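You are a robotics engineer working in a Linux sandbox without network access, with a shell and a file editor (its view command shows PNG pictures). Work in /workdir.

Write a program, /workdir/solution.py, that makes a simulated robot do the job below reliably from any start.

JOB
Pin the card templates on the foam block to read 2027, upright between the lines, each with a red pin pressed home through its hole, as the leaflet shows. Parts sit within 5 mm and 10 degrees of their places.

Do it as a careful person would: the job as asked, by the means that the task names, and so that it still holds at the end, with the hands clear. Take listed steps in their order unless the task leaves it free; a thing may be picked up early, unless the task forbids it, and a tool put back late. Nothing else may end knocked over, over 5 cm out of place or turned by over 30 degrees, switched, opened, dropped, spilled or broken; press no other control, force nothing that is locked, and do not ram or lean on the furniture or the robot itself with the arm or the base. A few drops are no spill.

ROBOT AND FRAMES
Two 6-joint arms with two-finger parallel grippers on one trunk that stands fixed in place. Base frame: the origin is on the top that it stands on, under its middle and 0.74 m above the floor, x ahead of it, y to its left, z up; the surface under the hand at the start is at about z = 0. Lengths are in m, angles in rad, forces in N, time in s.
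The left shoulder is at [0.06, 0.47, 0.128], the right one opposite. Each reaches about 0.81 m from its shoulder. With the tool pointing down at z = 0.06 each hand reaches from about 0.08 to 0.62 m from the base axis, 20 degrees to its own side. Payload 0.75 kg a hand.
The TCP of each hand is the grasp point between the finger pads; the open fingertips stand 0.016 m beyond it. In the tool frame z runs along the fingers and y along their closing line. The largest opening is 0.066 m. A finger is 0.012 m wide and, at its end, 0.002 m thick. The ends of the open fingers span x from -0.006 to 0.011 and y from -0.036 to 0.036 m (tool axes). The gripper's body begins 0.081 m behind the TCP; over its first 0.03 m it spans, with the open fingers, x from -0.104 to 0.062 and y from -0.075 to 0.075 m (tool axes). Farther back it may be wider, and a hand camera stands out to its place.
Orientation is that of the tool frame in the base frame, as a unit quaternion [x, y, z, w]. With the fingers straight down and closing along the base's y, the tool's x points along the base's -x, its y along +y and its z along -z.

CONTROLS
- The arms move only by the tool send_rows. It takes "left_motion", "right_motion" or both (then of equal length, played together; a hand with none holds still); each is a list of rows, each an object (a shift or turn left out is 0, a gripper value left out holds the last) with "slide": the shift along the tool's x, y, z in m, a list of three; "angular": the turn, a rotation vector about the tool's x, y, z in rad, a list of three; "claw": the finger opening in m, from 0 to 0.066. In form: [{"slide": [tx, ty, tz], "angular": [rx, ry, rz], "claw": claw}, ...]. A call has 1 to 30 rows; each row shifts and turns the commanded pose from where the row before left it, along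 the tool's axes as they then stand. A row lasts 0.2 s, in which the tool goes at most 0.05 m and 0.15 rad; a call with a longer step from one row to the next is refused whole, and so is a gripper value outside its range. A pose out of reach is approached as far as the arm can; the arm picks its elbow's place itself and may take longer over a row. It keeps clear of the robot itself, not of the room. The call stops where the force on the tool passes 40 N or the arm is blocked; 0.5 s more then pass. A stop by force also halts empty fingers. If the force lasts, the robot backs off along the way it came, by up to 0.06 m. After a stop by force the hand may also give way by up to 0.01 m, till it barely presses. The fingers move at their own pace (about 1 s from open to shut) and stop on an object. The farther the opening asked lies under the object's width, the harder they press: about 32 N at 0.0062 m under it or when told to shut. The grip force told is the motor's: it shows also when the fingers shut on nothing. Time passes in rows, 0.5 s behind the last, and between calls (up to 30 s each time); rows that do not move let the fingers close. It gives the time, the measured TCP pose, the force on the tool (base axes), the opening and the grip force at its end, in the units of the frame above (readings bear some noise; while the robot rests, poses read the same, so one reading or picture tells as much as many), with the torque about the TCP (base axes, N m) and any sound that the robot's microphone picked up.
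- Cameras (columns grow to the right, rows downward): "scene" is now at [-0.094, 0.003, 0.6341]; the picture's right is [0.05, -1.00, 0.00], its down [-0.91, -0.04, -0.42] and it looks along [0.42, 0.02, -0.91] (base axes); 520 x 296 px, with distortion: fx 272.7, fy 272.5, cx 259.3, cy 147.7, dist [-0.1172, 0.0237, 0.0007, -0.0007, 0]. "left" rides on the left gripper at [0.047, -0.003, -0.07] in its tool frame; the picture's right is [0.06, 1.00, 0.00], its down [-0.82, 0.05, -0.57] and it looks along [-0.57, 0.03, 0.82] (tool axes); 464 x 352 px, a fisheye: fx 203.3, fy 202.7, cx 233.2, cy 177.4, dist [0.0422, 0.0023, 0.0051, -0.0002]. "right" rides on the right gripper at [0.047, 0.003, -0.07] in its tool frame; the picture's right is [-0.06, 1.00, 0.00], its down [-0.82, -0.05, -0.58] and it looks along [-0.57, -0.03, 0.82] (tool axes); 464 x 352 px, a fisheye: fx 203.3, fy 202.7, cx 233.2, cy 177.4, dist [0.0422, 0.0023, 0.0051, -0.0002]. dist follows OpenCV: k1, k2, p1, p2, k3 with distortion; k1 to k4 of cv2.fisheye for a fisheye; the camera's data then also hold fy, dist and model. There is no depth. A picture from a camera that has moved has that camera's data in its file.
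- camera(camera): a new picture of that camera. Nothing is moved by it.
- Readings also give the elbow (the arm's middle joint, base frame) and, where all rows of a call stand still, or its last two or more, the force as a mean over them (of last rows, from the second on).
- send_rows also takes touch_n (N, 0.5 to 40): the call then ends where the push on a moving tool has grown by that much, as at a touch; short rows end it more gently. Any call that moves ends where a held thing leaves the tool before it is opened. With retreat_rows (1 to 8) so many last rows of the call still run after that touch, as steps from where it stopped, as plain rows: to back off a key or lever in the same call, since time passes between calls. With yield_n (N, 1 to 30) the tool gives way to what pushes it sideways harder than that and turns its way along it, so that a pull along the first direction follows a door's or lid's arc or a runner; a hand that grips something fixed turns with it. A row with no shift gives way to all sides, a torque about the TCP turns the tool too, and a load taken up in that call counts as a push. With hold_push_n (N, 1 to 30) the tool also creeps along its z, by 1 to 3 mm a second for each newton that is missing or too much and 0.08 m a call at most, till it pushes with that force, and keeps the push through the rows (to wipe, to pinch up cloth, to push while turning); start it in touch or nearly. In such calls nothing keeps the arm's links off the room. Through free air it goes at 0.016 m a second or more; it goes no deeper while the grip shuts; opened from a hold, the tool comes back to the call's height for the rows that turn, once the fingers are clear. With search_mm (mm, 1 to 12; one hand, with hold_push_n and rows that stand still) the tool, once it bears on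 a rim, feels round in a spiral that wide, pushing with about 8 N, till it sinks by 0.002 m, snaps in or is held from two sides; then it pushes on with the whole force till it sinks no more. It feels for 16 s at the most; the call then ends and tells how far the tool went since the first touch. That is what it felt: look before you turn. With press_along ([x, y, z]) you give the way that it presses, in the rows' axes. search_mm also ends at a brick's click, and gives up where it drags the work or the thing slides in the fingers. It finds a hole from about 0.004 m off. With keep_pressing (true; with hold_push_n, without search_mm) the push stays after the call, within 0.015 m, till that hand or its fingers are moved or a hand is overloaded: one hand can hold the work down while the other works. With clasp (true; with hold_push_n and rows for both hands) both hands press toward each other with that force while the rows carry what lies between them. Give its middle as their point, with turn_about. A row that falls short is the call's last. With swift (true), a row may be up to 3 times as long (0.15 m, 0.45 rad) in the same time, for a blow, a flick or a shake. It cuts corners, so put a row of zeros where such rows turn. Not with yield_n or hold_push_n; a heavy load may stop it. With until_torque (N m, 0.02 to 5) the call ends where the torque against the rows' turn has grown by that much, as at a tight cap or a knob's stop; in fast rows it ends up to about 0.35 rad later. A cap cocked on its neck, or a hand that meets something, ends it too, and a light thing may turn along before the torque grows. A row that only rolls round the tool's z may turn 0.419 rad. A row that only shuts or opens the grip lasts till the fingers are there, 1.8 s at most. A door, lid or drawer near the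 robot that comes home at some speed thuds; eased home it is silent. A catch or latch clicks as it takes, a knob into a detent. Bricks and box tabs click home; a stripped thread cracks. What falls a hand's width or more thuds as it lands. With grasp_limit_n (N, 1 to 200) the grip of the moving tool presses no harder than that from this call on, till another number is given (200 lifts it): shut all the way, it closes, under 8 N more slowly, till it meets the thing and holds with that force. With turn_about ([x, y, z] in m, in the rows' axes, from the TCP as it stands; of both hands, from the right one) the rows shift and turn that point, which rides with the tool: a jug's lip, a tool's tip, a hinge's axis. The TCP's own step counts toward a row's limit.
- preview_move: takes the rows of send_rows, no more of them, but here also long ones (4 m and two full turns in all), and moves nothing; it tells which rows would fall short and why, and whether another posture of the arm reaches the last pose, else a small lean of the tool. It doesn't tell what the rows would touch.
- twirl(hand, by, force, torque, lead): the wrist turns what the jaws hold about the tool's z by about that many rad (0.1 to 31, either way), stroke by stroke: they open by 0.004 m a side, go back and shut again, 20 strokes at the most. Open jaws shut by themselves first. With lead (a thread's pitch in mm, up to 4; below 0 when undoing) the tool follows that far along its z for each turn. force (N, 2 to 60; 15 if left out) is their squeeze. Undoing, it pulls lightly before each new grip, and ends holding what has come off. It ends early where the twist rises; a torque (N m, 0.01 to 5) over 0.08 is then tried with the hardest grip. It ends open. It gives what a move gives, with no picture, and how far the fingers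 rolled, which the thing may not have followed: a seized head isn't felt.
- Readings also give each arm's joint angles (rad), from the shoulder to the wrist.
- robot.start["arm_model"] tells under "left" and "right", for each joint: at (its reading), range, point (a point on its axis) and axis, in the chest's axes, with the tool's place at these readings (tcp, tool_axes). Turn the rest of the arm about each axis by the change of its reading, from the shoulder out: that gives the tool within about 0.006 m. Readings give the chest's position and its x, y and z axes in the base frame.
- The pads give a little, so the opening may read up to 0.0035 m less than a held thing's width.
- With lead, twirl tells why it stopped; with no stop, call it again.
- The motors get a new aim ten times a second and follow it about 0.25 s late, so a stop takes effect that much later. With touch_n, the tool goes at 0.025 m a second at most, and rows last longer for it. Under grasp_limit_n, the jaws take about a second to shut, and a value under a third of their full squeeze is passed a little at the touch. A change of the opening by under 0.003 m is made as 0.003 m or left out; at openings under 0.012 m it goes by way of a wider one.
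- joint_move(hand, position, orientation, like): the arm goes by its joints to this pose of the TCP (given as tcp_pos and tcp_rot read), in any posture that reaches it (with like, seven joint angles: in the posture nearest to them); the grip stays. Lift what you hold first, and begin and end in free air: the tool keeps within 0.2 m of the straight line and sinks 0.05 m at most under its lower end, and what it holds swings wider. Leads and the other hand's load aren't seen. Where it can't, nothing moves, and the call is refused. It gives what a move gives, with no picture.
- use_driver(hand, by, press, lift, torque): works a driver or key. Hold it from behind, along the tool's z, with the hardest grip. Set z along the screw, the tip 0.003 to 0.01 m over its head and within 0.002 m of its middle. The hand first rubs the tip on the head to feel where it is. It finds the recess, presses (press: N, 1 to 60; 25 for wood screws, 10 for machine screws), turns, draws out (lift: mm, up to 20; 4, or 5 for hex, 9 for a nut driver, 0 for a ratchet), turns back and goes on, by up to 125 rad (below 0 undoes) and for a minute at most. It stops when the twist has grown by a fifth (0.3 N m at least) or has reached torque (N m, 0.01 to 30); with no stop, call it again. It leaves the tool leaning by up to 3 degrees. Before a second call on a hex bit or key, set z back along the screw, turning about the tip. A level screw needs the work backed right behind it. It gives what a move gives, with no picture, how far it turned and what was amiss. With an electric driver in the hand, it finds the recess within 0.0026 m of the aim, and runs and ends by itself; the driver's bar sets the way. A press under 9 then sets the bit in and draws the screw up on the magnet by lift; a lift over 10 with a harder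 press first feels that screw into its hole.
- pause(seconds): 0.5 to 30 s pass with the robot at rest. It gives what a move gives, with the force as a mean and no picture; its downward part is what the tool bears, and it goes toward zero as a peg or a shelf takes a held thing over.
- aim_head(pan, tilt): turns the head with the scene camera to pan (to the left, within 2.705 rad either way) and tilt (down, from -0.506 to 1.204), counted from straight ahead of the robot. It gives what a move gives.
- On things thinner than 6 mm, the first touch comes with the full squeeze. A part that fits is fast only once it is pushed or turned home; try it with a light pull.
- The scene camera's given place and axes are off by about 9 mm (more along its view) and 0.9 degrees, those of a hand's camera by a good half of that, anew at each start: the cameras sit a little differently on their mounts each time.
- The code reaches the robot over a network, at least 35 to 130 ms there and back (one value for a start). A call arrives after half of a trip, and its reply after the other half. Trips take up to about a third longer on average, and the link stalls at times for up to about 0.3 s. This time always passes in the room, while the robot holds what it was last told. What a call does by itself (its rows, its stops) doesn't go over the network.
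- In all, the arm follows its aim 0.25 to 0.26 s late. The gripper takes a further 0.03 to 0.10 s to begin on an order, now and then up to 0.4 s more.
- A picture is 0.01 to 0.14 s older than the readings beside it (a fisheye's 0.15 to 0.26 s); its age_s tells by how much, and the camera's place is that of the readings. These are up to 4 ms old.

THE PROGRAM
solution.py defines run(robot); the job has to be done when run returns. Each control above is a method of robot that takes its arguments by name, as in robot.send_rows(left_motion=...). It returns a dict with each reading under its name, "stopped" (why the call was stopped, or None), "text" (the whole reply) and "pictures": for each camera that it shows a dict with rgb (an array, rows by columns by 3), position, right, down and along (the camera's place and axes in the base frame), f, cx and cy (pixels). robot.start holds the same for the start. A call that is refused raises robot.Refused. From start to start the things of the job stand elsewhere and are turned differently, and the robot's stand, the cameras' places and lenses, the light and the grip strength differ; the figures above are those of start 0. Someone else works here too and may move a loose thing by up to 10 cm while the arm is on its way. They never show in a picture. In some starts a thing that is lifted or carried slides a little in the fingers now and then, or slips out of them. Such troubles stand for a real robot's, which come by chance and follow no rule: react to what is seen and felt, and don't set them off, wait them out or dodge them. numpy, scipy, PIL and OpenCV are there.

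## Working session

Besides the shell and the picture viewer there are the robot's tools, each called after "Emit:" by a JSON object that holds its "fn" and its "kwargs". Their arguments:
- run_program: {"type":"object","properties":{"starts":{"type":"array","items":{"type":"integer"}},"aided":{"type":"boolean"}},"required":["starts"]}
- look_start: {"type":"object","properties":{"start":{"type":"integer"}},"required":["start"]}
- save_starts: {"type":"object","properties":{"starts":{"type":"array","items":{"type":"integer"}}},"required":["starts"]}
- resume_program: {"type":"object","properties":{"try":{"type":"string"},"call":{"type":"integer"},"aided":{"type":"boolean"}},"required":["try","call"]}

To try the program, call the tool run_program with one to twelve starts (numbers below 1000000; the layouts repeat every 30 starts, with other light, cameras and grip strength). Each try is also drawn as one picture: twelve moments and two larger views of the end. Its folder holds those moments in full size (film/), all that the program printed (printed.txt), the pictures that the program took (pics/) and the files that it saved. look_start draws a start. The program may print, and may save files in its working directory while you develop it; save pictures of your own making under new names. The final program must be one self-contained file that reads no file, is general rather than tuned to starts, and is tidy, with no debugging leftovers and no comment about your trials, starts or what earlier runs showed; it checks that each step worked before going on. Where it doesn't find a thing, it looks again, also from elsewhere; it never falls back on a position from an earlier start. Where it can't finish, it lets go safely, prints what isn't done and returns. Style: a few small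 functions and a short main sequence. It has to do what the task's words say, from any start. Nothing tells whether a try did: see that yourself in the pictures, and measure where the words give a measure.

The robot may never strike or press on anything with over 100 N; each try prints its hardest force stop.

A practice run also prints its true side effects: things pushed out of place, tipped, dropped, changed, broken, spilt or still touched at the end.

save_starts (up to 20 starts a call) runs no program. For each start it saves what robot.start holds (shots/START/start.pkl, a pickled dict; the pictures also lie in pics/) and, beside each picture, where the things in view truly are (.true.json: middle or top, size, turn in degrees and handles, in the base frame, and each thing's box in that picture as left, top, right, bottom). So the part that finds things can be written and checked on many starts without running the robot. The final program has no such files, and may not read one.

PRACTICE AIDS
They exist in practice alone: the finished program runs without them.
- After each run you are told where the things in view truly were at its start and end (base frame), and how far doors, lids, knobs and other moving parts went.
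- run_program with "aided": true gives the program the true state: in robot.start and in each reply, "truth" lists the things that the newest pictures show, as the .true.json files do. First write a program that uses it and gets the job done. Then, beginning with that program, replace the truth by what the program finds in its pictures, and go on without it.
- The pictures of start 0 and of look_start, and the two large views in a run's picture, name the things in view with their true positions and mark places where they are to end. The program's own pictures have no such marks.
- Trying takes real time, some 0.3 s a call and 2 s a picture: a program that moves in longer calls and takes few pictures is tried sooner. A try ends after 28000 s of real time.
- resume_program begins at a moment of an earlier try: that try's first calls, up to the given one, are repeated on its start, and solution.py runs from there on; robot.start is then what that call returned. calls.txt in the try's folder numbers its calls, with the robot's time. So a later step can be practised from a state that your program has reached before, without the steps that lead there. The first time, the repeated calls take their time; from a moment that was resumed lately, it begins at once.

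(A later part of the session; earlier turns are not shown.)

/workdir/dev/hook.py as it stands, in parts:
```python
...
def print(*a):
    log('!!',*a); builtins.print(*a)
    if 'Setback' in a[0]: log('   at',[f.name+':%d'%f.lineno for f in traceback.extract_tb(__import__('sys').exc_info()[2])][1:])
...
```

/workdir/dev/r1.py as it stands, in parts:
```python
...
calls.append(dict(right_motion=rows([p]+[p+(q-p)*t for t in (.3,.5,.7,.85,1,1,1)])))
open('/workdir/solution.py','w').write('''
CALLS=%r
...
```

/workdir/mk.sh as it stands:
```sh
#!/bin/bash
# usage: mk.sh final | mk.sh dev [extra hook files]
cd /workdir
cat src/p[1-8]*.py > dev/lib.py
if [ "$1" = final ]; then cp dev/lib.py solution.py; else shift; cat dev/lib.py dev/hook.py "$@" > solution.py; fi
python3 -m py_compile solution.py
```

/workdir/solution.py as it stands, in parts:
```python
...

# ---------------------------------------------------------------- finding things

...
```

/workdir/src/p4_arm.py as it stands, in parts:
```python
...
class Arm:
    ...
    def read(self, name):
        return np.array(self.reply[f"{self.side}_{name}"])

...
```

```bash
cd /workdir && sed -n 950,1420p solution.py
```

```text
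def pick(bench, arm, shape, pose, grip, width):
    """Close in on a thing, measuring it anew as the hand comes down, and grip it."""
    tilt = tilt_of(pose) / DEG
    doubt = spread(0.01 + 0.3 * tilt, 2, 2, 0.7 + 0.2 * tilt)
    bench.misses.append(pose @ grip)
    bench.send_in(arm, pose @ grip, opening_for(width))
    for height in (45, 22):
        arm.move(shifted(pose @ grip, arm.slope() * height))
        pose = arm.look().expect(shape, pose, doubt, COARSE, shifts((8, 8), 8))
    for heights in ((12, 5), (0,)):
        arm.descend(FINGERTIP, tip_of(pose @ grip), heights)
        pose = arm.look().expect(shape, pose, doubt, least=0.4)
    for _ in range(3):
        lack = (tip_of(arm.pose) - tip_of(pose @ grip))[2]
        if min(lack, bench.leeway(arm.pose, arm.opening)) > 1 and arm.read("ft_force")[2] < 8:
            arm.slide(-lack * arm.slope(), 3, still=1)
    arm.grip(shape, pose, width)


def opening_for(width):
    return min(width + 11, 66)


def grips_on(bench, shape, pose):
    """The grips on a lying thing, (tool pose, width), first those with room for the fingers below its edge.

    Without that room only the fingers' very tips get beside a card, and they hold just a single stroke.
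    """
    grips = []
    for flip, leans, (point, heading, width) in product((0, 180), shape.LEANS, shape.grips):
        for lean in leans:
            grip = yawed((*point, shape.GRIP_HEIGHT), (heading + flip) * DEG) @ tool_at((2, 0, 0), 0, lean)
            lack = np.ceil(max(-bench.leeway(pose @ grip, width, opening_for(width)), 0))
            if width < 20 or not lack:
                grips.append((lack, grip, width))
    return [grip[1:] for grip in sorted(grips, key=lambda grip: grip[0])]


def carrying_ways(bench, shape, pose, goals):
    """The ways to bring a lying thing to one of the goals; last come those by a grip that has just failed."""
    ways = [(arm, [pose @ grip], opening_for(width), grip, width)
            for arm, (grip, width) in product(bench.free_arms(pose[:3, 3]), grips_on(bench, shape, pose))]
    ways = [(arm, [goal @ grip], opening, grip, width, goal, bench.missed(tool))
            for goal, (arm, (tool,), opening, grip, width) in product(goals, bench.suited(ways))]
    return sorted(ways, key=lambda way: way[-1])


def take(bench, shape, pose, goals):
    """Grip a lying thing in a way that also suits one of the goals; return the arm and that goal."""
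    arm, _, _, grip, width, goal, _ = bench.choose(carrying_ways(bench, shape, pose, goals), f"the {shape.name}")
    pick(bench, arm, shape, pose, grip, width)
    return arm, goal


def lift(bench, shape, pose, goals):
    arm, goal = take(bench, shape, pose, goals)
    arm.slide(UP * 20, 5)
    measure_load(arm, arm.look())
    bench.misses = []
    return arm, goal


def measure_load(arm, view):
    """Learn how the thing now sits in the fingers."""
    arm.check_grip()
    pose = view.expect(arm.load, arm.pose @ arm.held, spread(2.5, 2.5, 2, 1), COARSE[1:], shifts((5, 5), 5), held=True)
    arm.held = inverse(arm.pose) @ pose


# ---------------------------------------------------------------- the cards

YAWS = np.arange(-180, 180, 12) * DEG
TILTS = np.pad(lattice((25, 25), (25, 25)) * DEG, ((0, 0), (0, 4)))


def is_loose_card(bench, view, face, pose):
    """Whether a fitted outline is filled with a card's colour, and not just with that of the pinned digits."""
    body = placed(pose, face.body + UP * face.TOP)
    colours, under = sample(view.image(face), view.pixels(body)), view.behind(body, FOAM_Z + face.TOP)
    gaps = np.mean(colours < 0.55 * np.percentile(np.nan_to_num(colours), 80))
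    pinned = sum(np.mean(card.beyond(placed(inverse(slot), under)[:, :2]) < 1) for card, slot in bench.pinned_cards)
    return (gaps < 0.05 or view.match > 0.85) and pinned < 0.8 and tilt_of(pose) < 45 * DEG


def examine_card(bench, place):
    """The face that the next digit's card shows at a place and its pose, or None if a close look finds none."""
    view, fits = bench.look_at(place), []
    for face in FACES[bench.card] if view else []:
        for _, guess in likely_poses(view, face, place, (25, 25), YAWS, 0.35)[:2]:
            pose = view.fit(face, guess, spread(15, 10, 10, 10), COARSE, TILTS, least=0.7, held=True)
            if pose is not None and is_loose_card(bench, view, face, pose):
                fits.append((view.match, face, pose))
    if not fits:
        return None
    _, face, pose = max(fits, key=lambda fit: fit[0])
    if tilt_of(pose) < 5 * DEG:
        start = np.r_[0, 0, 0, view.behind(pose[:3, 3], place[2]) - place]
        flat = view.fit(face, yawed(place, yaw_of(pose)), spread(0.01, 3, 4, 0.5), COARSE, [start])
        pose = pose if flat is None else flat
    return face, hole_end_first(view, pose) if face is NOUGHT else pose


def hole_end_first(view, pose):
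    """The nought's outline fits either way round; its hole tells which is right."""
    def card_colour(pose):
        points = NOUGHT.hole + UP * NOUGHT.TOP + lattice((1, 1, 0), (1, 1, 1))
        return sample(NOUGHT.colour(view.rgb), view.pixels(placed(pose, points))).mean()
    return min(pose, pose @ yawed(0, np.pi), key=card_colour)


def likely_places(bench, view):
    """Where a card of the next digit may lie: the clear likenesses, nearest to its slot first, then the faint ones."""
    ranked = []
    for face in FACES[bench.card]:
        for likeness, guess in likely_poses(view, face, placed(bench.foam, (40, 0, -25)), (165, 370), YAWS, 0.45):
            place = bench.resting(view, guess[:3, 3], 0)
            free = all(distance(place, slot[:3, 3]) > 20 for _, slot in bench.pinned_cards)
            clear = free and likeness > (0.6 if place[2] > RAIL_Z + 1 else 0.77)
            ranked.append((not clear, distance(place, bench.slot[:3, 3]) if clear else -likeness, place))
    return [place for *_, place in sorted(ranked, key=lambda item: item[:2])]


def find_card(bench):
    """The face and pose of a loose card of the next digit."""
    ruled_out = []
    for view in bench.views():
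        places = (place for place in likely_places(bench, view)
                  if all(distance(place, other) > 20 for other in ruled_out))
        for place in islice(places, 5):
            found = examine_card(bench, place)
            if found:
                return found
            ruled_out.append(place)
    raise Trouble(f"no loose {bench.card.name} is in sight")


def turn_over(bench, back, pose):
    """Bring a face-down card past the upright, and draw the hand from under it so that it tips onto the board."""
    def post(lean, aside, height):
        return bench.foam @ tool_at((130, aside * arm.sign, height), -90 * arm.sign, lean)
    arm, _ = lift(bench, back, pose, [pose])
    way_in = [post(-35, 20, 100), post(-58, 0, 110), post(-82, 0, 110)]
    arm.travel(way_in[0])
    try:
        for tool in *way_in[1:], post(-82, -40, 68):
            arm.move(tool, 20)
        arm.load = None
        arm.move(post(-82, 60, 85), 45, claw=40)
    finally:
        for tool in way_in[::-1]:
            arm.move(tool, 30)


def find_card_face_up(bench):
    for _ in range(4):
        face, pose = find_card(bench)
        if face is bench.card:
            return pose
        turn_over(bench, face, pose)
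    raise Trouble(f"the {bench.card.name} stays face down")


def lies_well(bench, pose, tolerance):
    """Whether the card lies upright in its slot, with its hole over the block's."""
    turn = np.linalg.norm(twist_between(bench.slot, pose)[:3])
    return distance(placed(pose, bench.card.hole), bench.hole) < tolerance and turn < 5.5 * DEG


def reaches_slot(bench, pose):
    return any(bench.suited(carrying_ways(bench, bench.card, pose, [bench.slot])))


def place_card(bench, arm):
    """Lower the card with its hole over the block's, and let it go; one that is nearly there stays low."""
    goal = bench.slot
    if distance(placed(arm.pose, arm.held[:3, 3]), goal[:3, 3]) > 10:
        arm.travel(shifted(goal @ inverse(arm.held), arm.slope() * 30))
    measure_load(arm, bench.sight(arm))
    if arm.room(goal @ inverse(arm.held)) < 3:
        raise Trouble(f"the slot is beyond the {arm.side} hand's reach")
    arm.move(shifted(goal @ inverse(arm.held), arm.slope() * 18), 8)
    for heights in ((9, 5), (2.5, 0.3)):
        measure_load(arm, bench.sight(arm))
        hole = placed(arm.held, bench.card.hole)
        target = bench.hole + UP * (placed(arm.pose, hole)[2] - arm.lowest())
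        arm.descend(hole, target, heights)
    for _ in range(3):
        if distance(placed(arm.pose, hole), target) > 1.3:
            arm.descend(hole, target, (0.3,))
    arm.release()


def lay_card(bench):
    """Bring the next digit's card into its slot, and return its pose there.

    A hand that does not reach the slot leaves the card for the other: on a rest, failing that on the board.
    """
    card, pose = bench.card, find_card_face_up(bench)
    for tries_left in range(4, -1, -1):
        if bench.pierced or lies_well(bench, pose, 1.9 if tries_left > 1 else 2.5):
            return pose
        if not tries_left:
            raise Trouble(f"the {card.name} does not come to lie over its hole")
        if bench.right.load and not reaches_slot(bench, pose):
            bench.set_down(bench.right, bench.spare_places)
        relays = [place for place in bench.rest_places if reaches_slot(bench, place)] + bench.spare_places
        arm, goal = lift(bench, card, pose, [bench.slot, *relays])
        bench.emptied.append(pose[:3, 3])
        if goal[2, 3] < RAIL_Z:
            bench.set_down(arm, [goal, *relays])
            pose = find_card_face_up(bench)
        else:
            place_card(bench, arm)
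            pose = bench.sight(arm).expect(card, bench.slot, spread(0.01, 5, 4, 0.1), COARSE, shifts((6, 6), 6))


def straighten(bench, card, slot):
    """See that a pinned card is still upright; if not, turn it back about its pin."""
    pin = placed(slot, card.hole)
    turns = [twist_between(slot, yawed(pin, yaw * DEG) @ frame(-pin) @ slot) for yaw in range(-20, 21, 5)]
    for tries_left in range(3, -1, -1):
        view = bench.look_at(slot[:3, 3])
        pose = view and view.fit(card, slot, spread(0.01, 10, 5, 0.1), COARSE[1:], turns)
        if pose is None:
            raise Trouble(f"the pinned {card.name} is not seen")
        askew = yaw_of(inverse(slot) @ pose)
        if abs(askew) < 6.5 * DEG:
            return
        if not tries_left:
            raise Trouble(f"the pinned {card.name} stays askew")
        arm, _ = take(bench, card, pose, [slot])
        try:
            arm.move(yawed(pin, -askew) @ frame(-pin) @ arm.pose, 2)
        finally:
            arm.release()


# ---------------------------------------------------------------- the pins

HEADINGS = (-35, -20, -50, -65, -78, -5)
STANDING_GRIPS = [tool_at((1, 0, 15.3), 0, lean) for lean in (30, 35, 40)]
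LYING_GRIPS = [tool_at((0, 0, 16), 0, lean) for lean in (55, 60, 65)]
PIN_WIDTH, STANDING_DEPTH, HOME_DEPTH = 11.5, 14.5, 13.0


def point_first(view, pose):
    """A lying pin's head looks much the same either way round; the needle tells which is right."""
    def streak(pose):
        image = view.rgb.mean(2)
        points = lattice((4, 0, 0), (1, 1, 1)) + (16, 0, LYING_PIN.AXIS[2, 3])
        cut = np.array([sample(image, view.pixels(placed(pose, points + (0, y, 0)))).mean()
                        for y in np.arange(-4, 4.1, 0.5)])
        left, middle, right = cut[:-8], cut[4:-4], cut[8:]
        return np.nan_to_num(np.abs(2 * middle - left - right) - np.abs(left - right)).max()
    return max(pose, pose @ yawed(0, np.pi), key=streak)


def examine_pin(bench, place):
    """The shape and pose of a pin from a close look at a place, or None if there is none."""
    view = bench.look_at(place + UP * 8)
    spots = red_spots(view, place + UP * 8, (35, 35)) if view else []
    if not spots:
        return None
    place = min(spots, key=lambda spot: distance(spot, place)) - UP * 8
    in_holder = abs(place[2] - RAIL_Z) < 1
    if in_holder or distance(place, bench.hole) < 12:
        doubt = spread(0.01, 0.01, 4, 0.5 if in_holder else 6)
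        pose = view.fit(PIN, frame(place - UP * STANDING_DEPTH), doubt, COARSE, shifts((4, 4), 4), least=0.6)
        if pose is not None:
            return PIN, pose
    turns = np.outer(np.arange(-90, 90, 15) * DEG, [0, 0, 1, 0, 0, 0])
    pose = view.fit(LYING_PIN, frame(place), spread(0.01, 90, 4, 1), COARSE[1:], turns, least=0.55)
    return None if pose is None else (LYING_PIN, point_first(view, pose))


def find_pin(bench):
    """The shape and pose of a loose pin: one on the block first, then those in the holder."""
    taken = placed(bench.foam, HOLES[:bench.pinned])
    for view in bench.views():
        spots = red_spots(view, placed(bench.foam, (30, 0, -16)), (170, 400))
        places = [bench.resting(view, spot, 8) for spot in spots]
        places = [place for place in places if all(distance(place, other) > 10 for other in taken)]
        for place in sorted(places, key=lambda place: (-place[2], place[1]))[:5]:
            found = examine_pin(bench, place)
            if found:
                return found
    raise Trouble("no loose pin is in sight")


def pin_ways(bench, poses, grips):
    """The ways for the right hand to take a pin at one of these poses and press it home."""
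    return [(bench.right, [pose @ grip, yawed(bench.hole - UP * HOME_DEPTH, heading * DEG) @ grip],
             opening_for(PIN_WIDTH), pose, grip) for grip, heading, pose in product(grips, HEADINGS, poses)]


def take_standing_pin(bench, pose):
    poses = [yawed(pose[:3, 3], heading * DEG) for heading in rotated((-25, -50, 0, -75), len(bench.misses))]
    arm, *_, pose, grip = bench.choose(pin_ways(bench, poses, STANDING_GRIPS), "the pin")
    pick(bench, arm, PIN, pose, grip, PIN_WIDTH)


def take_lying_pin(bench, pose):
    """Grip a lying pin from behind; if it lies badly for that, only lay it down better.

    On the white block its needle does not show, so from there it always goes to the board first.
    """
    axis, direct = LYING_PIN.AXIS, pose[2, 3] < FOAM_Z - 5 and not bench.misses
    for arm, *_, grip in bench.suited(pin_ways(bench, [pose @ axis], LYING_GRIPS) if direct else []):
        pick(bench, arm, LYING_PIN, pose, axis @ grip, PIN_WIDTH)
        arm.load, arm.held = PIN, arm.held @ axis
        return
    ways = pin_ways(bench, [place @ axis for place in bench.spare_places], LYING_GRIPS)
    goals = [way[3] @ inverse(axis) for way in islice(bench.suited(ways), 8)] + bench.spare_places
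    arm, goal = lift(bench, LYING_PIN, pose, goals)
    bench.set_down(arm, [goal, *goals])


def take_pin(bench):
    """See to it that the right hand holds a pin."""
    for _ in range(4):
        if bench.right.load is None:
            shape, pose = find_pin(bench)
            (take_standing_pin if shape is PIN else take_lying_pin)(bench, pose)
    if bench.right.load is None:
        raise Trouble("no pin lies so that it can be pressed in")
    bench.misses = []


def side_view(bench, laid):
    """A picture by the left hand; along the block, the card tells its place better than the block does."""
    view = bench.sight(bench.left)
    bench.left.cov[6:8, 6:8] += 16 * np.eye(2)
    view.fit(bench.card, laid, KNOWN, COARSE[1:], shifts((6, 6), 6))
    return view


def measure_pin(arm, own, side):
    """Learn from two pictures how the pin sits in the fingers; tell whether its needle shows."""
    arm.check_grip()
    pose, doubt, shows = arm.pose @ arm.held, spread(1.5, 0.01, 1.5, 1.5), False
    for view, shape, reaches, widen in ((own, PIN, COARSE[1:], 5), (own, NEEDLE, FINE[1:], 1),
                                        (side, FLANGE, FINE[1:], 1), (side, NEEDLE, (2, 1.5, 1.5), 1)):
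        seen = view.fit(shape, pose, doubt, reaches, least=0.5 if shape is NEEDLE else 0.35, held=True)
        shows |= shape is NEEDLE and view.match > 0.3
        if seen is not None:
            pose, doubt = seen, widen * view.doubt + spread(0.1, 0.01, 0.1, 0.1)
    arm.held = inverse(arm.pose) @ pose
    return shows


def steer_pin(bench, laid):
    """Bring the needle's point into the card's hole while the left hand watches from the side."""
    arm, hole = bench.right, bench.hole
    bench.sight(arm)
    pin = arm.pose @ arm.held
    upright = frame(hole + arm.slope() * 22, np.cross(pin[:3, 2], UP)) @ frame(-pin[:3, 3])
    arm.move(upright @ arm.pose, 8)
    bench.sight(arm)
    needle_shows = False
    for heights in ((13, 8), (4,), (1.5,)):
        mouth = (hole + placed(laid, bench.card.hole)) / 2 + UP * Card.TOP
        arm.descend(arm.held[:3, 3], mouth, heights)
        view = bench.sight(arm)
        laid = view.expect(bench.card, laid, spread(0.01, 1, 1, 0.01), FINE)
        if not lies_well(bench, laid, 3):
            raise Trouble(f"the {bench.card.name} has left its place")
        needle_shows |= measure_pin(arm, view, side_view(bench, laid))
    if not needle_shows:
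        arm.load, arm.held = LYING_PIN, arm.held @ inverse(LYING_PIN.AXIS)
        raise Trouble("the needle does not point at the hole")
    arm.descend(arm.held[:3, 3], (hole + placed(laid, bench.card.hole)) / 2, (-0.5,))


def press_pin(bench):
    """Press the pin in, step by step harder; tell whether its needle has entered."""
    arm = bench.right
    miss = bench.hole - placed(arm.pose, arm.held[:3, 3])
    line, sag = shifted(arm.forward(arm.joints)[0], miss), arm.aim - arm.joints
    for force in (3, 6, 8, 10, 11, 12, 13, 14, 15, 16, 18):
        arm.press(force, line, sag)
        depth = (bench.hole - placed(arm.pose, arm.held[:3, 3]))[2]
        stuck = depth < 2 and (force > 11 or force > 7 and arm.read("ft_force")[2] > 9)
        if stuck or depth > HOME_DEPTH + 1:
            break
    arm.press(0, line, sag)
    return not stuck


def watch(bench):
    """Post the left hand where it sees the hole from the side of the right hand."""
    side = yaw_of(bench.right.pose @ bench.right.held) / DEG + 105
    bench.left.travel(tool_at(placed(yawed(bench.hole, side * DEG), (150, 0, 45)), side, 30), 66)
    bench.sight(bench.left)


def insert_pin(bench, laid):
    """Carry the pin to the hole and press it in, aiming anew if it stands on the rim."""
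    arm, bench.pierced = bench.right, False
    arm.slide(UP * 25, 3)
    homes = [yawed(bench.hole - UP * HOME_DEPTH, heading * DEG) for heading in HEADINGS]
    _, (tool,), _ = bench.choose([(arm, [home @ inverse(arm.held)], 22) for home in homes], "the hole")
    bench.send_in(arm, shifted(tool, arm.slope() * 43))
    watch(bench)
    for _ in range(3):
        steer_pin(bench, laid)
        bench.pierced = press_pin(bench)
        if bench.pierced:
            return
        arm.slide(UP * 12, 3)
    raise Trouble("the needle does not find the hole")


def pin_card(bench, laid):
    """Press a pin home through the card, and see that it is home."""
    take_pin(bench)
    arm, again = bench.right, bench.needle_is_in(bench.right)
    if again:
        watch(bench)
        press_pin(bench)
    else:
        insert_pin(bench, laid)
    arm.release()
    guess = frame(placed(laid, bench.card.hole) - UP * 12)
    pin = side_view(bench, laid).expect(PIN, guess, spread(1, 0.01, 1, 3), COARSE[1:])
    if FOAM_Z - pin[2, 3] < HOME_DEPTH - 1.2 or not (arm.snapped or again):
        raise Trouble("the pin is not home yet")
    bench.pinned, bench.pierced, bench.setbacks = bench.pinned + 1, False, 0


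# ---------------------------------------------------------------- the job

PATIENCE = 15


def clear_away(bench):
    """Put down whatever is still held, and take both hands aside."""
    for arm, _ in product(bench.arms, range(3)):
        try:
            if arm.load:
                bench.set_down(arm, bench.spare_places)
            bench.park(arm)
        except (Trouble, bench.robot.Refused) as trouble:
            print(f"Trouble in taking the {arm.side} hand aside: {trouble}.")


def work(bench):
    """Do the job, or what is left of it."""
    bench.orient()
    while bench.pinned < len(DIGITS):
        pin_card(bench, lay_card(bench))
    for card, slot in bench.pinned_cards:
        straighten(bench, card, slot)


def run(robot):
    bench, done = Bench(robot), False
    while not done and bench.setbacks < PATIENCE:
        try:
            work(bench)
            done = True
        except (Trouble, robot.Refused) as trouble:
            print(f"Setback with {bench.pinned} digits pinned: {trouble}.")
            bench.setbacks += 1
    clear_away(bench)
    left = ", ".join(card.name for card in DIGITS[bench.pinned:])
    print("All four digits are pinned upright." if done else
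          f"Not done: the digits {left} are not pinned." if left else "Not done: a pinned digit may be askew.")
```

```bash
cd /workdir && python3 - <<'E'
import glob
for p in sorted(glob.glob('src/p[1-8]*.py')):
    s=open(p).read()
    print(p, repr(s[:30]), repr(s[-12:]))
s=open('src/p4_arm.py').read()
s=s[:-1]
open('src/p4_arm.py','w').write(s)
E
./mk.sh final && python3 - <<'E'
s=open('/workdir/solution.py').read()
print('\n\n\n\n' in s, len(s.splitlines()), max(map(len,s.splitlines())))
i=s.index('-- finding things'); print(repr(s[i-90:i+20]))
E
mkdir -p old/c17 && cp src/* old/c17/ && cp solution.py old/c17/solution_final.py; md5sum solution.py
```

```text
src/p1_geom.py '"""Pin the card digits 2027 on' '="stable")]\n'
src/p2_shapes.py '\n\n# --------------------------' ' LyingPin()\n'
src/p3_view.py '\n\n# --------------------------' '.argmax()])\n'
src/p4_arm.py '\n\n# --------------------------' ', 2].min()\n\n'
src/p5_find.py '\n\n# --------------------------' ' in sight")\n'
src/p6_bench.py '\n\n# --------------------------' 'least=0.75)\n'
src/p7_cards.py '\n\n# --------------------------' 'm.release()\n'
src/p8_pins.py '\n\n# --------------------------' 'be askew.")\n'
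False 1416 120
'lf.width)])[:, 2].min()\n\n\n# ---------------------------------------------------------------- finding things\n\nd'
420f3c6b3235c0a2a7197530761d65db  solution.py
```

Emit:
{"fn": "run_program", "kwargs": {"starts": [150,151,152,153,154,155,156,157,158,159,160,161], "aided": false}}

```text
start 150: the program ran to its end; ended at 712 s after 461 calls; force stops 0; side effects: none; picture: runs/048_start150/film.png
truly, at the start (base frame, m): punched card two middle [0.245, 0.182, 0.019], turned -90.0 degrees; punched card nought middle [0.141, 0.182, 0.019], turned -90.0 degrees; punched card two middle [0.141, 0.258, 0.019], turned -90.0 degrees; punched card seven middle [0.245, 0.258, 0.019], turned -90.0 degrees; red push pin middle [0.153, -0.186, 0.029], turned -90.0 degrees; red push pin middle [0.124, -0.213, 0.017], turned 16.0 degrees; red push pin middle [0.153, -0.242, 0.029], turned -90.0 degrees; red push pin middle [0.153, -0.27, 0.029], turned -90.0 degrees; template leaflet middle [0.445, -0.014, 0.133], turned -91.0 degrees; template work board middle [0.193, 0.0, 0.014], turned -90.0 degrees; ruled foam block middle [0.131, 0.0, 0.032], turned -90.0 degrees
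truly, at the end (base frame, m): punched card two middle [0.13, 0.093, 0.054], turned -92.0 degrees; punched card nought middle [0.131, 0.028, 0.054], turned -85.0 degrees; punched card two middle [0.13, -0.033, 0.054], turned -89.0 degrees; punched card seven middle [0.131, -0.096, 0.054], turned -90.0 degrees; red push pin middle [0.124, -0.032, 0.056], turned -104.0 degrees; red push pin middle [0.13, -0.1, 0.056], turned 12.0 degrees; red push pin middle [0.152, 0.031, 0.056], turned -104.0 degrees; red push pin middle [0.124, 0.094, 0.056], turned -108.0 degrees; template work board middle [0.193, 0.0, 0.014], turned -90.0 degrees; ruled foam block middle [0.13, -0.001, 0.032], turned -90.0 degrees; template leaflet middle [0.445, -0.014, 0.133], turned -91.0 degrees
All four digits are pinned upright.

start 151: the program ran to its end; ended at 613 s after 426 calls; force stops 0; side effects: none; picture: runs/048_start151/film.png
truly, at the start (base frame, m): punched card two middle [0.245, 0.182, 0.019], turned -90.0 degrees; punched card nought middle [0.141, 0.182, 0.019], turned -90.0 degrees; punched card two middle [0.141, 0.258, 0.019], turned -90.0 degrees; punched card seven middle [0.245, 0.258, 0.019], turned -90.0 degrees; red push pin middle [0.153, -0.186, 0.029], turned -90.0 degrees; red push pin middle [0.153, -0.214, 0.029], turned -90.0 degrees; red push pin middle [0.153, -0.242, 0.029], turned -90.0 degrees; red push pin middle [0.153, -0.27, 0.029], turned -90.0 degrees; template leaflet middle [0.465, 0.002, 0.133], turned -93.0 degrees; template work board middle [0.193, 0.0, 0.014], turned -90.0 degrees; ruled foam block middle [0.131, 0.0, 0.032], turned -90.0 degrees
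truly, at the end (base frame, m): punched card two middle [0.13, 0.093, 0.054], turned -92.0 degrees; punched card nought middle [0.13, 0.03, 0.054], turned -88.0 degrees; punched card two middle [0.131, -0.032, 0.054], turned -89.0 degrees; punched card seven middle [0.129, -0.095, 0.054], turned -90.0 degrees; red push pin middle [0.131, -0.1, 0.056], turned -102.0 degrees; red push pin middle [0.124, -0.032, 0.056], turned -101.0 degrees; red push pin middle [0.152, 0.031, 0.056], turned -101.0 degrees; red push pin middle [0.124, 0.094, 0.056], turned -108.0 degrees; ruled foam block middle [0.13, -0.001, 0.032], turned -90.0 degrees; template work board middle [0.193, 0.0, 0.014], turned -90.0 degrees; template leaflet middle [0.465, 0.002, 0.133], turned -93.0 degrees
All four digits are pinned upright.

start 152: the program ran to its end; ended at 583 s after 401 calls; force stops 0; side effects: none; picture: runs/048_start152/film.png
truly, at the start (base frame, m): punched card two middle [0.345, 0.082, 0.019], turned -90.0 degrees; punched card nought middle [0.241, 0.082, 0.019], turned -90.0 degrees; punched card two middle [0.241, 0.158, 0.019], turned -90.0 degrees; punched card seven middle [0.345, 0.158, 0.019], turned -90.0 degrees; red push pin middle [0.253, -0.286, 0.029], turned -90.0 degrees; red push pin middle [0.253, -0.314, 0.029], turned -90.0 degrees; red push pin middle [0.253, -0.342, 0.029], turned -90.0 degrees; red push pin middle [0.253, -0.37, 0.029], turned -90.0 degrees; ruled foam block middle [0.231, -0.1, 0.032], turned -90.0 degrees; template work board middle [0.293, -0.1, 0.014], turned -90.0 degrees; template leaflet middle [0.553, -0.076, 0.133], turned -93.0 degrees
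truly, at the end (base frame, m): punched card two middle [0.231, -0.005, 0.054], turned -89.0 degrees; punched card nought middle [0.23, -0.068, 0.054], turned -91.0 degrees; punched card two middle [0.23, -0.131, 0.054], turned -89.0 degrees; punched card seven middle [0.231, -0.194, 0.054], turned -89.0 degrees; red push pin middle [0.23, -0.2, 0.056], turned -101.0 degrees; red push pin middle [0.224, -0.132, 0.056], turned -112.0 degrees; red push pin middle [0.252, -0.069, 0.056], turned -100.0 degrees; red push pin middle [0.224, -0.006, 0.056], turned -112.0 degrees; ruled foam block middle [0.23, -0.1, 0.032], turned -90.0 degrees; template work board middle [0.293, -0.1, 0.014], turned -90.0 degrees; template leaflet middle [0.553, -0.076, 0.133], turned -93.0 degrees
All four digits are pinned upright.

start 153: the program ran to its end; ended at 765 s after 487 calls; force stops 0; side effects: none; picture: runs/048_start153/film.png
truly, at the start (base frame, m): punched card two middle [0.245, 0.182, 0.019], turned -90.0 degrees; punched card nought middle [0.141, 0.182, 0.019], turned -90.0 degrees; punched card two middle [0.141, 0.258, 0.019], turned -90.0 degrees; punched card seven middle [0.245, 0.258, 0.019], turned -90.0 degrees; red push pin middle [0.153, -0.186, 0.029], turned -90.0 degrees; red push pin middle [0.153, -0.214, 0.029], turned -90.0 degrees; red push pin middle [0.153, -0.242, 0.029], turned -90.0 degrees; red push pin middle [0.153, -0.27, 0.029], turned -90.0 degrees; template leaflet middle [0.456, -0.03, 0.133], turned -94.0 degrees; template work board middle [0.193, 0.0, 0.014], turned -90.0 degrees; ruled foam block middle [0.131, 0.0, 0.032], turned -90.0 degrees
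truly, at the end (base frame, m): punched card two middle [0.13, 0.093, 0.054], turned -90.0 degrees; punched card nought middle [0.13, 0.031, 0.054], turned -89.0 degrees; punched card two middle [0.13, -0.031, 0.054], turned -89.0 degrees; punched card seven middle [0.131, -0.094, 0.054], turned -90.0 degrees; red push pin middle [0.13, -0.1, 0.056], turned -101.0 degrees; red push pin middle [0.124, -0.032, 0.056], turned -103.0 degrees; red push pin middle [0.152, 0.031, 0.056], turned -101.0 degrees; red push pin middle [0.124, 0.094, 0.056], turned -103.0 degrees; ruled foam block middle [0.13, -0.001, 0.032], turned -90.0 degrees; template work board middle [0.193, 0.0, 0.014], turned -90.0 degrees; template leaflet middle [0.456, -0.03, 0.133], turned -94.0 degrees
Setback with 2 digits pinned: stopped in row 7 (left hand): the held thing left the tool; the commanded pose is now the measured one.
All four digits are pinned upright.

start 154: the program ran to its end; ended at 571 s after 392 calls; force stops 0; side effects: none; picture: runs/048_start154/film.png
truly, at the start (base frame, m): punched card two middle [0.245, 0.182, 0.019], turned -90.0 degrees; punched card nought middle [0.141, 0.182, 0.019], turned -90.0 degrees; punched card two middle [0.141, 0.258, 0.019], turned -90.0 degrees; punched card seven middle [0.245, 0.258, 0.019], turned -90.0 degrees; red push pin middle [0.153, -0.186, 0.029], turned -90.0 degrees; red push pin middle [0.153, -0.214, 0.029], turned -90.0 degrees; red push pin middle [0.153, -0.242, 0.029], turned -90.0 degrees; red push pin middle [0.153, -0.27, 0.029], turned -90.0 degrees; template leaflet middle [0.445, 0.068, 0.133], turned -91.0 degrees; template work board middle [0.193, 0.0, 0.014], turned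 -90.0 degrees; ruled foam block middle [0.131, 0.0, 0.032], turned -90.0 degrees
truly, at the end (base frame, m): punched card two middle [0.131, 0.095, 0.054], turned -90.0 degrees; punched card nought middle [0.131, 0.031, 0.054], turned -88.0 degrees; punched card two middle [0.131, -0.031, 0.054], turned -90.0 degrees; punched card seven middle [0.131, -0.093, 0.054], turned -88.0 degrees; red push pin middle [0.131, -0.099, 0.056], turned -101.0 degrees; red push pin middle [0.125, -0.031, 0.056], turned -103.0 degrees; red push pin middle [0.153, 0.032, 0.056], turned -102.0 degrees; red push pin middle [0.125, 0.095, 0.056], turned -102.0 degrees; template leaflet middle [0.445, 0.068, 0.133], turned -91.0 degrees; ruled foam block middle [0.131, 0.0, 0.032], turned -90.0 degrees; template work board middle [0.193, 0.0, 0.014], turned -90.0 degrees
All four digits are pinned upright.

start 155: the program ran to its end; ended at 576 s after 400 calls; force stops 0; side effects: none; picture: runs/048_start155/film.png
truly, at the start (base frame, m): punched card two middle [0.245, 0.182, 0.019], turned -90.0 degrees; punched card nought middle [0.141, 0.182, 0.019], turned -90.0 degrees; punched card two middle [0.141, 0.258, 0.019], turned -90.0 degrees; punched card seven middle [0.245, 0.258, 0.019], turned -90.0 degrees; red push pin middle [0.153, -0.186, 0.029], turned -90.0 degrees; red push pin middle [0.153, -0.214, 0.029], turned -90.0 degrees; red push pin middle [0.153, -0.242, 0.029], turned -90.0 degrees; red push pin middle [0.153, -0.27, 0.029], turned -90.0 degrees; template leaflet middle [0.479, 0.043, 0.133], turned -90.0 degrees; template work board middle [0.193, 0.0, 0.014], turned -90.0 degrees; ruled foam block middle [0.131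, 0.0, 0.032], turned -90.0 degrees
truly, at the end (base frame, m): punched card two middle [0.133, 0.094, 0.054], turned -90.0 degrees; punched card nought middle [0.131, 0.028, 0.054], turned -86.0 degrees; punched card two middle [0.131, -0.033, 0.054], turned -90.0 degrees; punched card seven middle [0.131, -0.095, 0.054], turned -90.0 degrees; red push pin middle [0.132, -0.1, 0.056], turned -102.0 degrees; red push pin middle [0.126, -0.032, 0.056], turned -101.0 degrees; red push pin middle [0.154, 0.031, 0.056], turned -106.0 degrees; red push pin middle [0.126, 0.094, 0.056], turned -88.0 degrees; template leaflet middle [0.479, 0.043, 0.133], turned -90.0 degrees; template work board middle [0.193, 0.0, 0.014], turned -90.0 degrees; ruled foam block middle [0.132, -0.001, 0.032], turned -90.0 degrees
All four digits are pinned upright.

start 156: the program ran to its end; ended at 490 s after 361 calls; force stops 0; side effects: none; picture: runs/048_start156/film.png
truly, at the start (base frame, m): punched card two middle [0.295, 0.232, 0.019], turned -90.0 degrees; punched card nought middle [0.191, 0.232, 0.019], turned -90.0 degrees; punched card two middle [0.191, 0.308, 0.019], turned -90.0 degrees; punched card seven middle [0.295, 0.308, 0.019], turned -90.0 degrees; red push pin middle [0.203, -0.136, 0.029], turned -90.0 degrees; red push pin middle [0.203, -0.164, 0.029], turned -90.0 degrees; red push pin middle [0.203, -0.192, 0.029], turned -90.0 degrees; red push pin middle [0.203, -0.22, 0.029], turned -90.0 degrees; template leaflet middle [0.53, 0.021, 0.133], turned -91.0 degrees; template work board middle [0.243, 0.05, 0.014], turned -90.0 degrees; ruled foam block middle [0.181, 0.05, 0.032], turned -90.0 degrees
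truly, at the end (base frame, m): punched card two middle [0.18, 0.144, 0.054], turned -90.0 degrees; punched card nought middle [0.182, 0.08, 0.054], turned -88.0 degrees; punched card two middle [0.18, 0.019, 0.054], turned -89.0 degrees; punched card seven middle [0.18, -0.044, 0.054], turned -88.0 degrees; red push pin middle [0.181, -0.05, 0.056], turned -104.0 degrees; red push pin middle [0.175, 0.018, 0.056], turned -103.0 degrees; red push pin middle [0.203, 0.081, 0.056], turned -101.0 degrees; red push pin middle [0.175, 0.144, 0.056], turned -131.0 degrees; ruled foam block middle [0.181, 0.05, 0.032], turned -90.0 degrees; template work board middle [0.243, 0.05, 0.014], turned -90.0 degrees; template leaflet middle [0.53, 0.021, 0.133], turned -91.0 degrees
All four digits are pinned upright.

start 157: the program ran to its end; ended at 590 s after 418 calls; force stops 0; side effects: none; picture: runs/048_start157/film.png
truly, at the start (base frame, m): punched card two middle [0.245, 0.182, 0.019], turned -90.0 degrees; punched card nought middle [0.141, 0.182, 0.019], turned -90.0 degrees; punched card two middle [0.141, 0.258, 0.019], turned -90.0 degrees; punched card seven middle [0.245, 0.258, 0.019], turned -90.0 degrees; red push pin middle [0.153, -0.186, 0.029], turned -90.0 degrees; red push pin middle [0.153, -0.214, 0.029], turned -90.0 degrees; red push pin middle [0.153, -0.242, 0.029], turned -90.0 degrees; red push pin middle [0.153, -0.27, 0.029], turned -90.0 degrees; template leaflet middle [0.455, -0.032, 0.133], turned -87.0 degrees; template work board middle [0.193, 0.0, 0.014], turned -90.0 degrees; ruled foam block middle [0.131, 0.0, 0.032], turned -90.0 degrees
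truly, at the end (base frame, m): punched card two middle [0.132, 0.093, 0.054], turned -92.0 degrees; punched card nought middle [0.131, 0.029, 0.054], turned -86.0 degrees; punched card two middle [0.132, -0.032, 0.054], turned -89.0 degrees; punched card seven middle [0.131, -0.095, 0.054], turned -91.0 degrees; red push pin middle [0.131, -0.1, 0.056], turned -101.0 degrees; red push pin middle [0.125, -0.032, 0.056], turned -108.0 degrees; red push pin middle [0.153, 0.031, 0.056], turned -101.0 degrees; red push pin middle [0.125, 0.094, 0.056], turned -102.0 degrees; template work board middle [0.193, 0.0, 0.014], turned -90.0 degrees; ruled foam block middle [0.131, 0.0, 0.032], turned -90.0 degrees; template leaflet middle [0.455, -0.032, 0.133], turned -87.0 degrees
All four digits are pinned upright.

start 158: the program ran to its end; ended at 695 s after 455 calls; force stops 0; side effects: none; picture: runs/048_start158/film.png
truly, at the start (base frame, m): punched card two middle [0.245, 0.132, 0.019], turned -90.0 degrees; punched card nought middle [0.141, 0.132, 0.019], turned -90.0 degrees; punched card two middle [0.141, 0.208, 0.019], turned -90.0 degrees; punched card seven middle [0.245, 0.208, 0.019], turned -90.0 degrees; red push pin middle [0.153, -0.236, 0.029], turned -90.0 degrees; red push pin middle [0.153, -0.264, 0.029], turned -90.0 degrees; red push pin middle [0.153, -0.292, 0.029], turned -90.0 degrees; red push pin middle [0.153, -0.32, 0.029], turned -90.0 degrees; template leaflet middle [0.474, -0.048, 0.133], turned -93.0 degrees; template work board middle [0.193, -0.05, 0.014], turned -90.0 degrees; ruled foam block middle [0.131, -0.05, 0.032], turned -90.0 degrees
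truly, at the end (base frame, m): punched card two middle [0.131, 0.043, 0.054], turned -89.0 degrees; punched card nought middle [0.13, -0.021, 0.054], turned -88.0 degrees; punched card two middle [0.131, -0.082, 0.054], turned -89.0 degrees; punched card seven middle [0.131, -0.145, 0.054], turned -90.0 degrees; red push pin middle [0.13, -0.15, 0.056], turned -102.0 degrees; red push pin middle [0.124, -0.082, 0.056], turned -101.0 degrees; red push pin middle [0.152, -0.019, 0.056], turned -105.0 degrees; red push pin middle [0.124, 0.044, 0.056], turned -104.0 degrees; template work board middle [0.193, -0.05, 0.014], turned -90.0 degrees; ruled foam block middle [0.13, -0.051, 0.032], turned -90.0 degrees; template leaflet middle [0.474, -0.048, 0.133], turned -93.0 degrees
All four digits are pinned upright.

start 159: the program ran to its end; ended at 628 s after 417 calls; force stops 0; side effects: none; picture: runs/048_start159/film.png
truly, at the start (base frame, m): punched card two middle [0.245, 0.232, 0.019], turned -90.0 degrees; punched card nought middle [0.141, 0.232, 0.019], turned -90.0 degrees; punched card two middle [0.141, 0.308, 0.019], turned -90.0 degrees; punched card seven middle [0.245, 0.308, 0.019], turned -90.0 degrees; red push pin middle [0.153, -0.136, 0.029], turned -90.0 degrees; red push pin middle [0.153, -0.164, 0.029], turned -90.0 degrees; red push pin middle [0.153, -0.192, 0.029], turned -90.0 degrees; red push pin middle [0.153, -0.22, 0.029], turned -90.0 degrees; template leaflet middle [0.451, 0.013, 0.133], turned -91.0 degrees; template work board middle [0.193, 0.05, 0.014], turned -90.0 degrees; ruled foam block middle [0.131, 0.05, 0.032], turned -90.0 degrees
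truly, at the end (base frame, m): punched card two middle [0.131, 0.143, 0.054], turned -89.0 degrees; punched card nought middle [0.131, 0.08, 0.054], turned -88.0 degrees; punched card two middle [0.13, 0.017, 0.054], turned -92.0 degrees; punched card seven middle [0.131, -0.044, 0.054], turned -88.0 degrees; red push pin middle [0.131, -0.05, 0.056], turned -101.0 degrees; red push pin middle [0.124, 0.018, 0.056], turned -106.0 degrees; red push pin middle [0.152, 0.081, 0.056], turned -107.0 degrees; red push pin middle [0.124, 0.144, 0.056], turned -121.0 degrees; template work board middle [0.193, 0.05, 0.014], turned -90.0 degrees; ruled foam block middle [0.13, 0.049, 0.032], turned -90.0 degrees; template leaflet middle [0.451, 0.013, 0.133], turned -91.0 degrees
Setback with 1 digits pinned: the pin is not home yet.
All four digits are pinned upright.

start 160: the program ran to its end; ended at 3320 s after 1762 calls; force stops 0; side effects: none; picture: runs/048_start160/film.png
truly, at the start (base frame, m): punched card two middle [0.345, 0.082, 0.019], turned -90.0 degrees; punched card nought middle [0.241, 0.082, 0.019], turned -90.0 degrees; punched card two middle [0.241, 0.158, 0.019], turned -90.0 degrees; punched card seven middle [0.345, 0.158, 0.019], turned -90.0 degrees; red push pin middle [0.253, -0.286, 0.029], turned -90.0 degrees; red push pin middle [0.253, -0.314, 0.029], turned -90.0 degrees; red push pin middle [0.253, -0.342, 0.029], turned -90.0 degrees; red push pin middle [0.253, -0.37, 0.029], turned -90.0 degrees; ruled foam block middle [0.231, -0.1, 0.032], turned -90.0 degrees; template work board middle [0.293, -0.1, 0.014], turned -90.0 degrees; template leaflet middle [0.57, -0.138, 0.133], turned -86.0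 degrees
truly, at the end (base frame, m): punched card two middle [0.23, -0.006, 0.054], turned -89.0 degrees; punched card nought middle [0.23, -0.07, 0.054], turned -91.0 degrees; punched card two middle [0.269, -0.058, 0.056], turned -100.0 degrees; punched card seven middle [0.345, 0.158, 0.019], turned -90.0 degrees; red push pin middle [0.253, -0.286, 0.029], turned -90.0 degrees; red push pin middle [0.253, -0.314, 0.029], turned -90.0 degrees; red push pin middle [0.252, -0.069, 0.056], turned -100.0 degrees; red push pin middle [0.224, -0.006, 0.056], turned -103.0 degrees; ruled foam block middle [0.23, -0.101, 0.032], turned -90.0 degrees; template work board middle [0.293, -0.1, 0.014], turned -90.0 degrees; template leaflet middle [0.57, -0.138, 0.133], turned -86.0 degrees
Setback with 2 digits pinned: stopped in row 6 (left hand): the held thing left the tool; the commanded pose is now the measured one.
Setback with 2 digits pinned: stopped in row 12 (left hand): the held thing left the tool; the commanded pose is now the measured one.
Setback with 2 digits pinned: the right hand fell short of its aim.
Setback with 2 digits pinned: the right hand fell short of its aim.
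Setback with 2 digits pinned: the right hand fell short of its aim.
Setback with 2 digits pinned: the right hand fell short of its aim.
Setback with 2 digits pinned: no loose 2 is in sight.
Setback with 2 digits pinned: the right hand fell short of its aim.
Setback with 2 digits pinned: no loose 2 is in sight.
Setback with 2 digits pinned: the right hand fell short of its aim.
Setback with 2 digits pinned: no loose 2 is in sight.
Setback with 2 digits pinned: no loose 2 is in sight.
Setback with 2 digits pinned: the right hand fell short of its aim.
Setback with 2 digits pinned: the right hand fell short of its aim.
Setback with 2 digits pinned: no loose 2 is in sight.
Not done: the digits 2, 7 are not pinned.

start 161: the program ran to its end; ended at 743 s after 493 calls; force stops 0; side effects: none; picture: runs/048_start161/film.png
truly, at the start (base frame, m): punched card two middle [0.245, 0.132, 0.019], turned -90.0 degrees; punched card nought middle [0.141, 0.132, 0.019], turned -90.0 degrees; punched card two middle [0.141, 0.208, 0.019], turned -90.0 degrees; punched card seven middle [0.245, 0.208, 0.019], turned -90.0 degrees; red push pin middle [0.153, -0.236, 0.029], turned -90.0 degrees; red push pin middle [0.153, -0.264, 0.029], turned -90.0 degrees; red push pin middle [0.153, -0.292, 0.029], turned -90.0 degrees; red push pin middle [0.153, -0.32, 0.029], turned -90.0 degrees; template leaflet middle [0.458, -0.123, 0.133], turned -90.0 degrees; template work board middle [0.193, -0.05, 0.014], turned -90.0 degrees; ruled foam block middle [0.131, -0.05, 0.032], turned -90.0 degrees
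truly, at the end (base frame, m): punched card two middle [0.131, 0.043, 0.054], turned -89.0 degrees; punched card nought middle [0.131, -0.02, 0.054], turned -89.0 degrees; punched card two middle [0.13, -0.081, 0.054], turned -89.0 degrees; punched card seven middle [0.131, -0.145, 0.054], turned -89.0 degrees; red push pin middle [0.13, -0.15, 0.056], turned -100.0 degrees; red push pin middle [0.124, -0.082, 0.056], turned -102.0 degrees; red push pin middle [0.152, -0.019, 0.056], turned -104.0 degrees; red push pin middle [0.124, 0.044, 0.056], turned -102.0 degrees; template leaflet middle [0.458, -0.123, 0.133], turned -90.0 degrees; template work board middle [0.193, -0.05, 0.014], turned -90.0 degrees; ruled foam block middle [0.13, -0.05, 0.032], turned -90.0 degrees
Setback with 2 digits pinned: the right hand has no proper hold.
All four digits are pinned upright.
```

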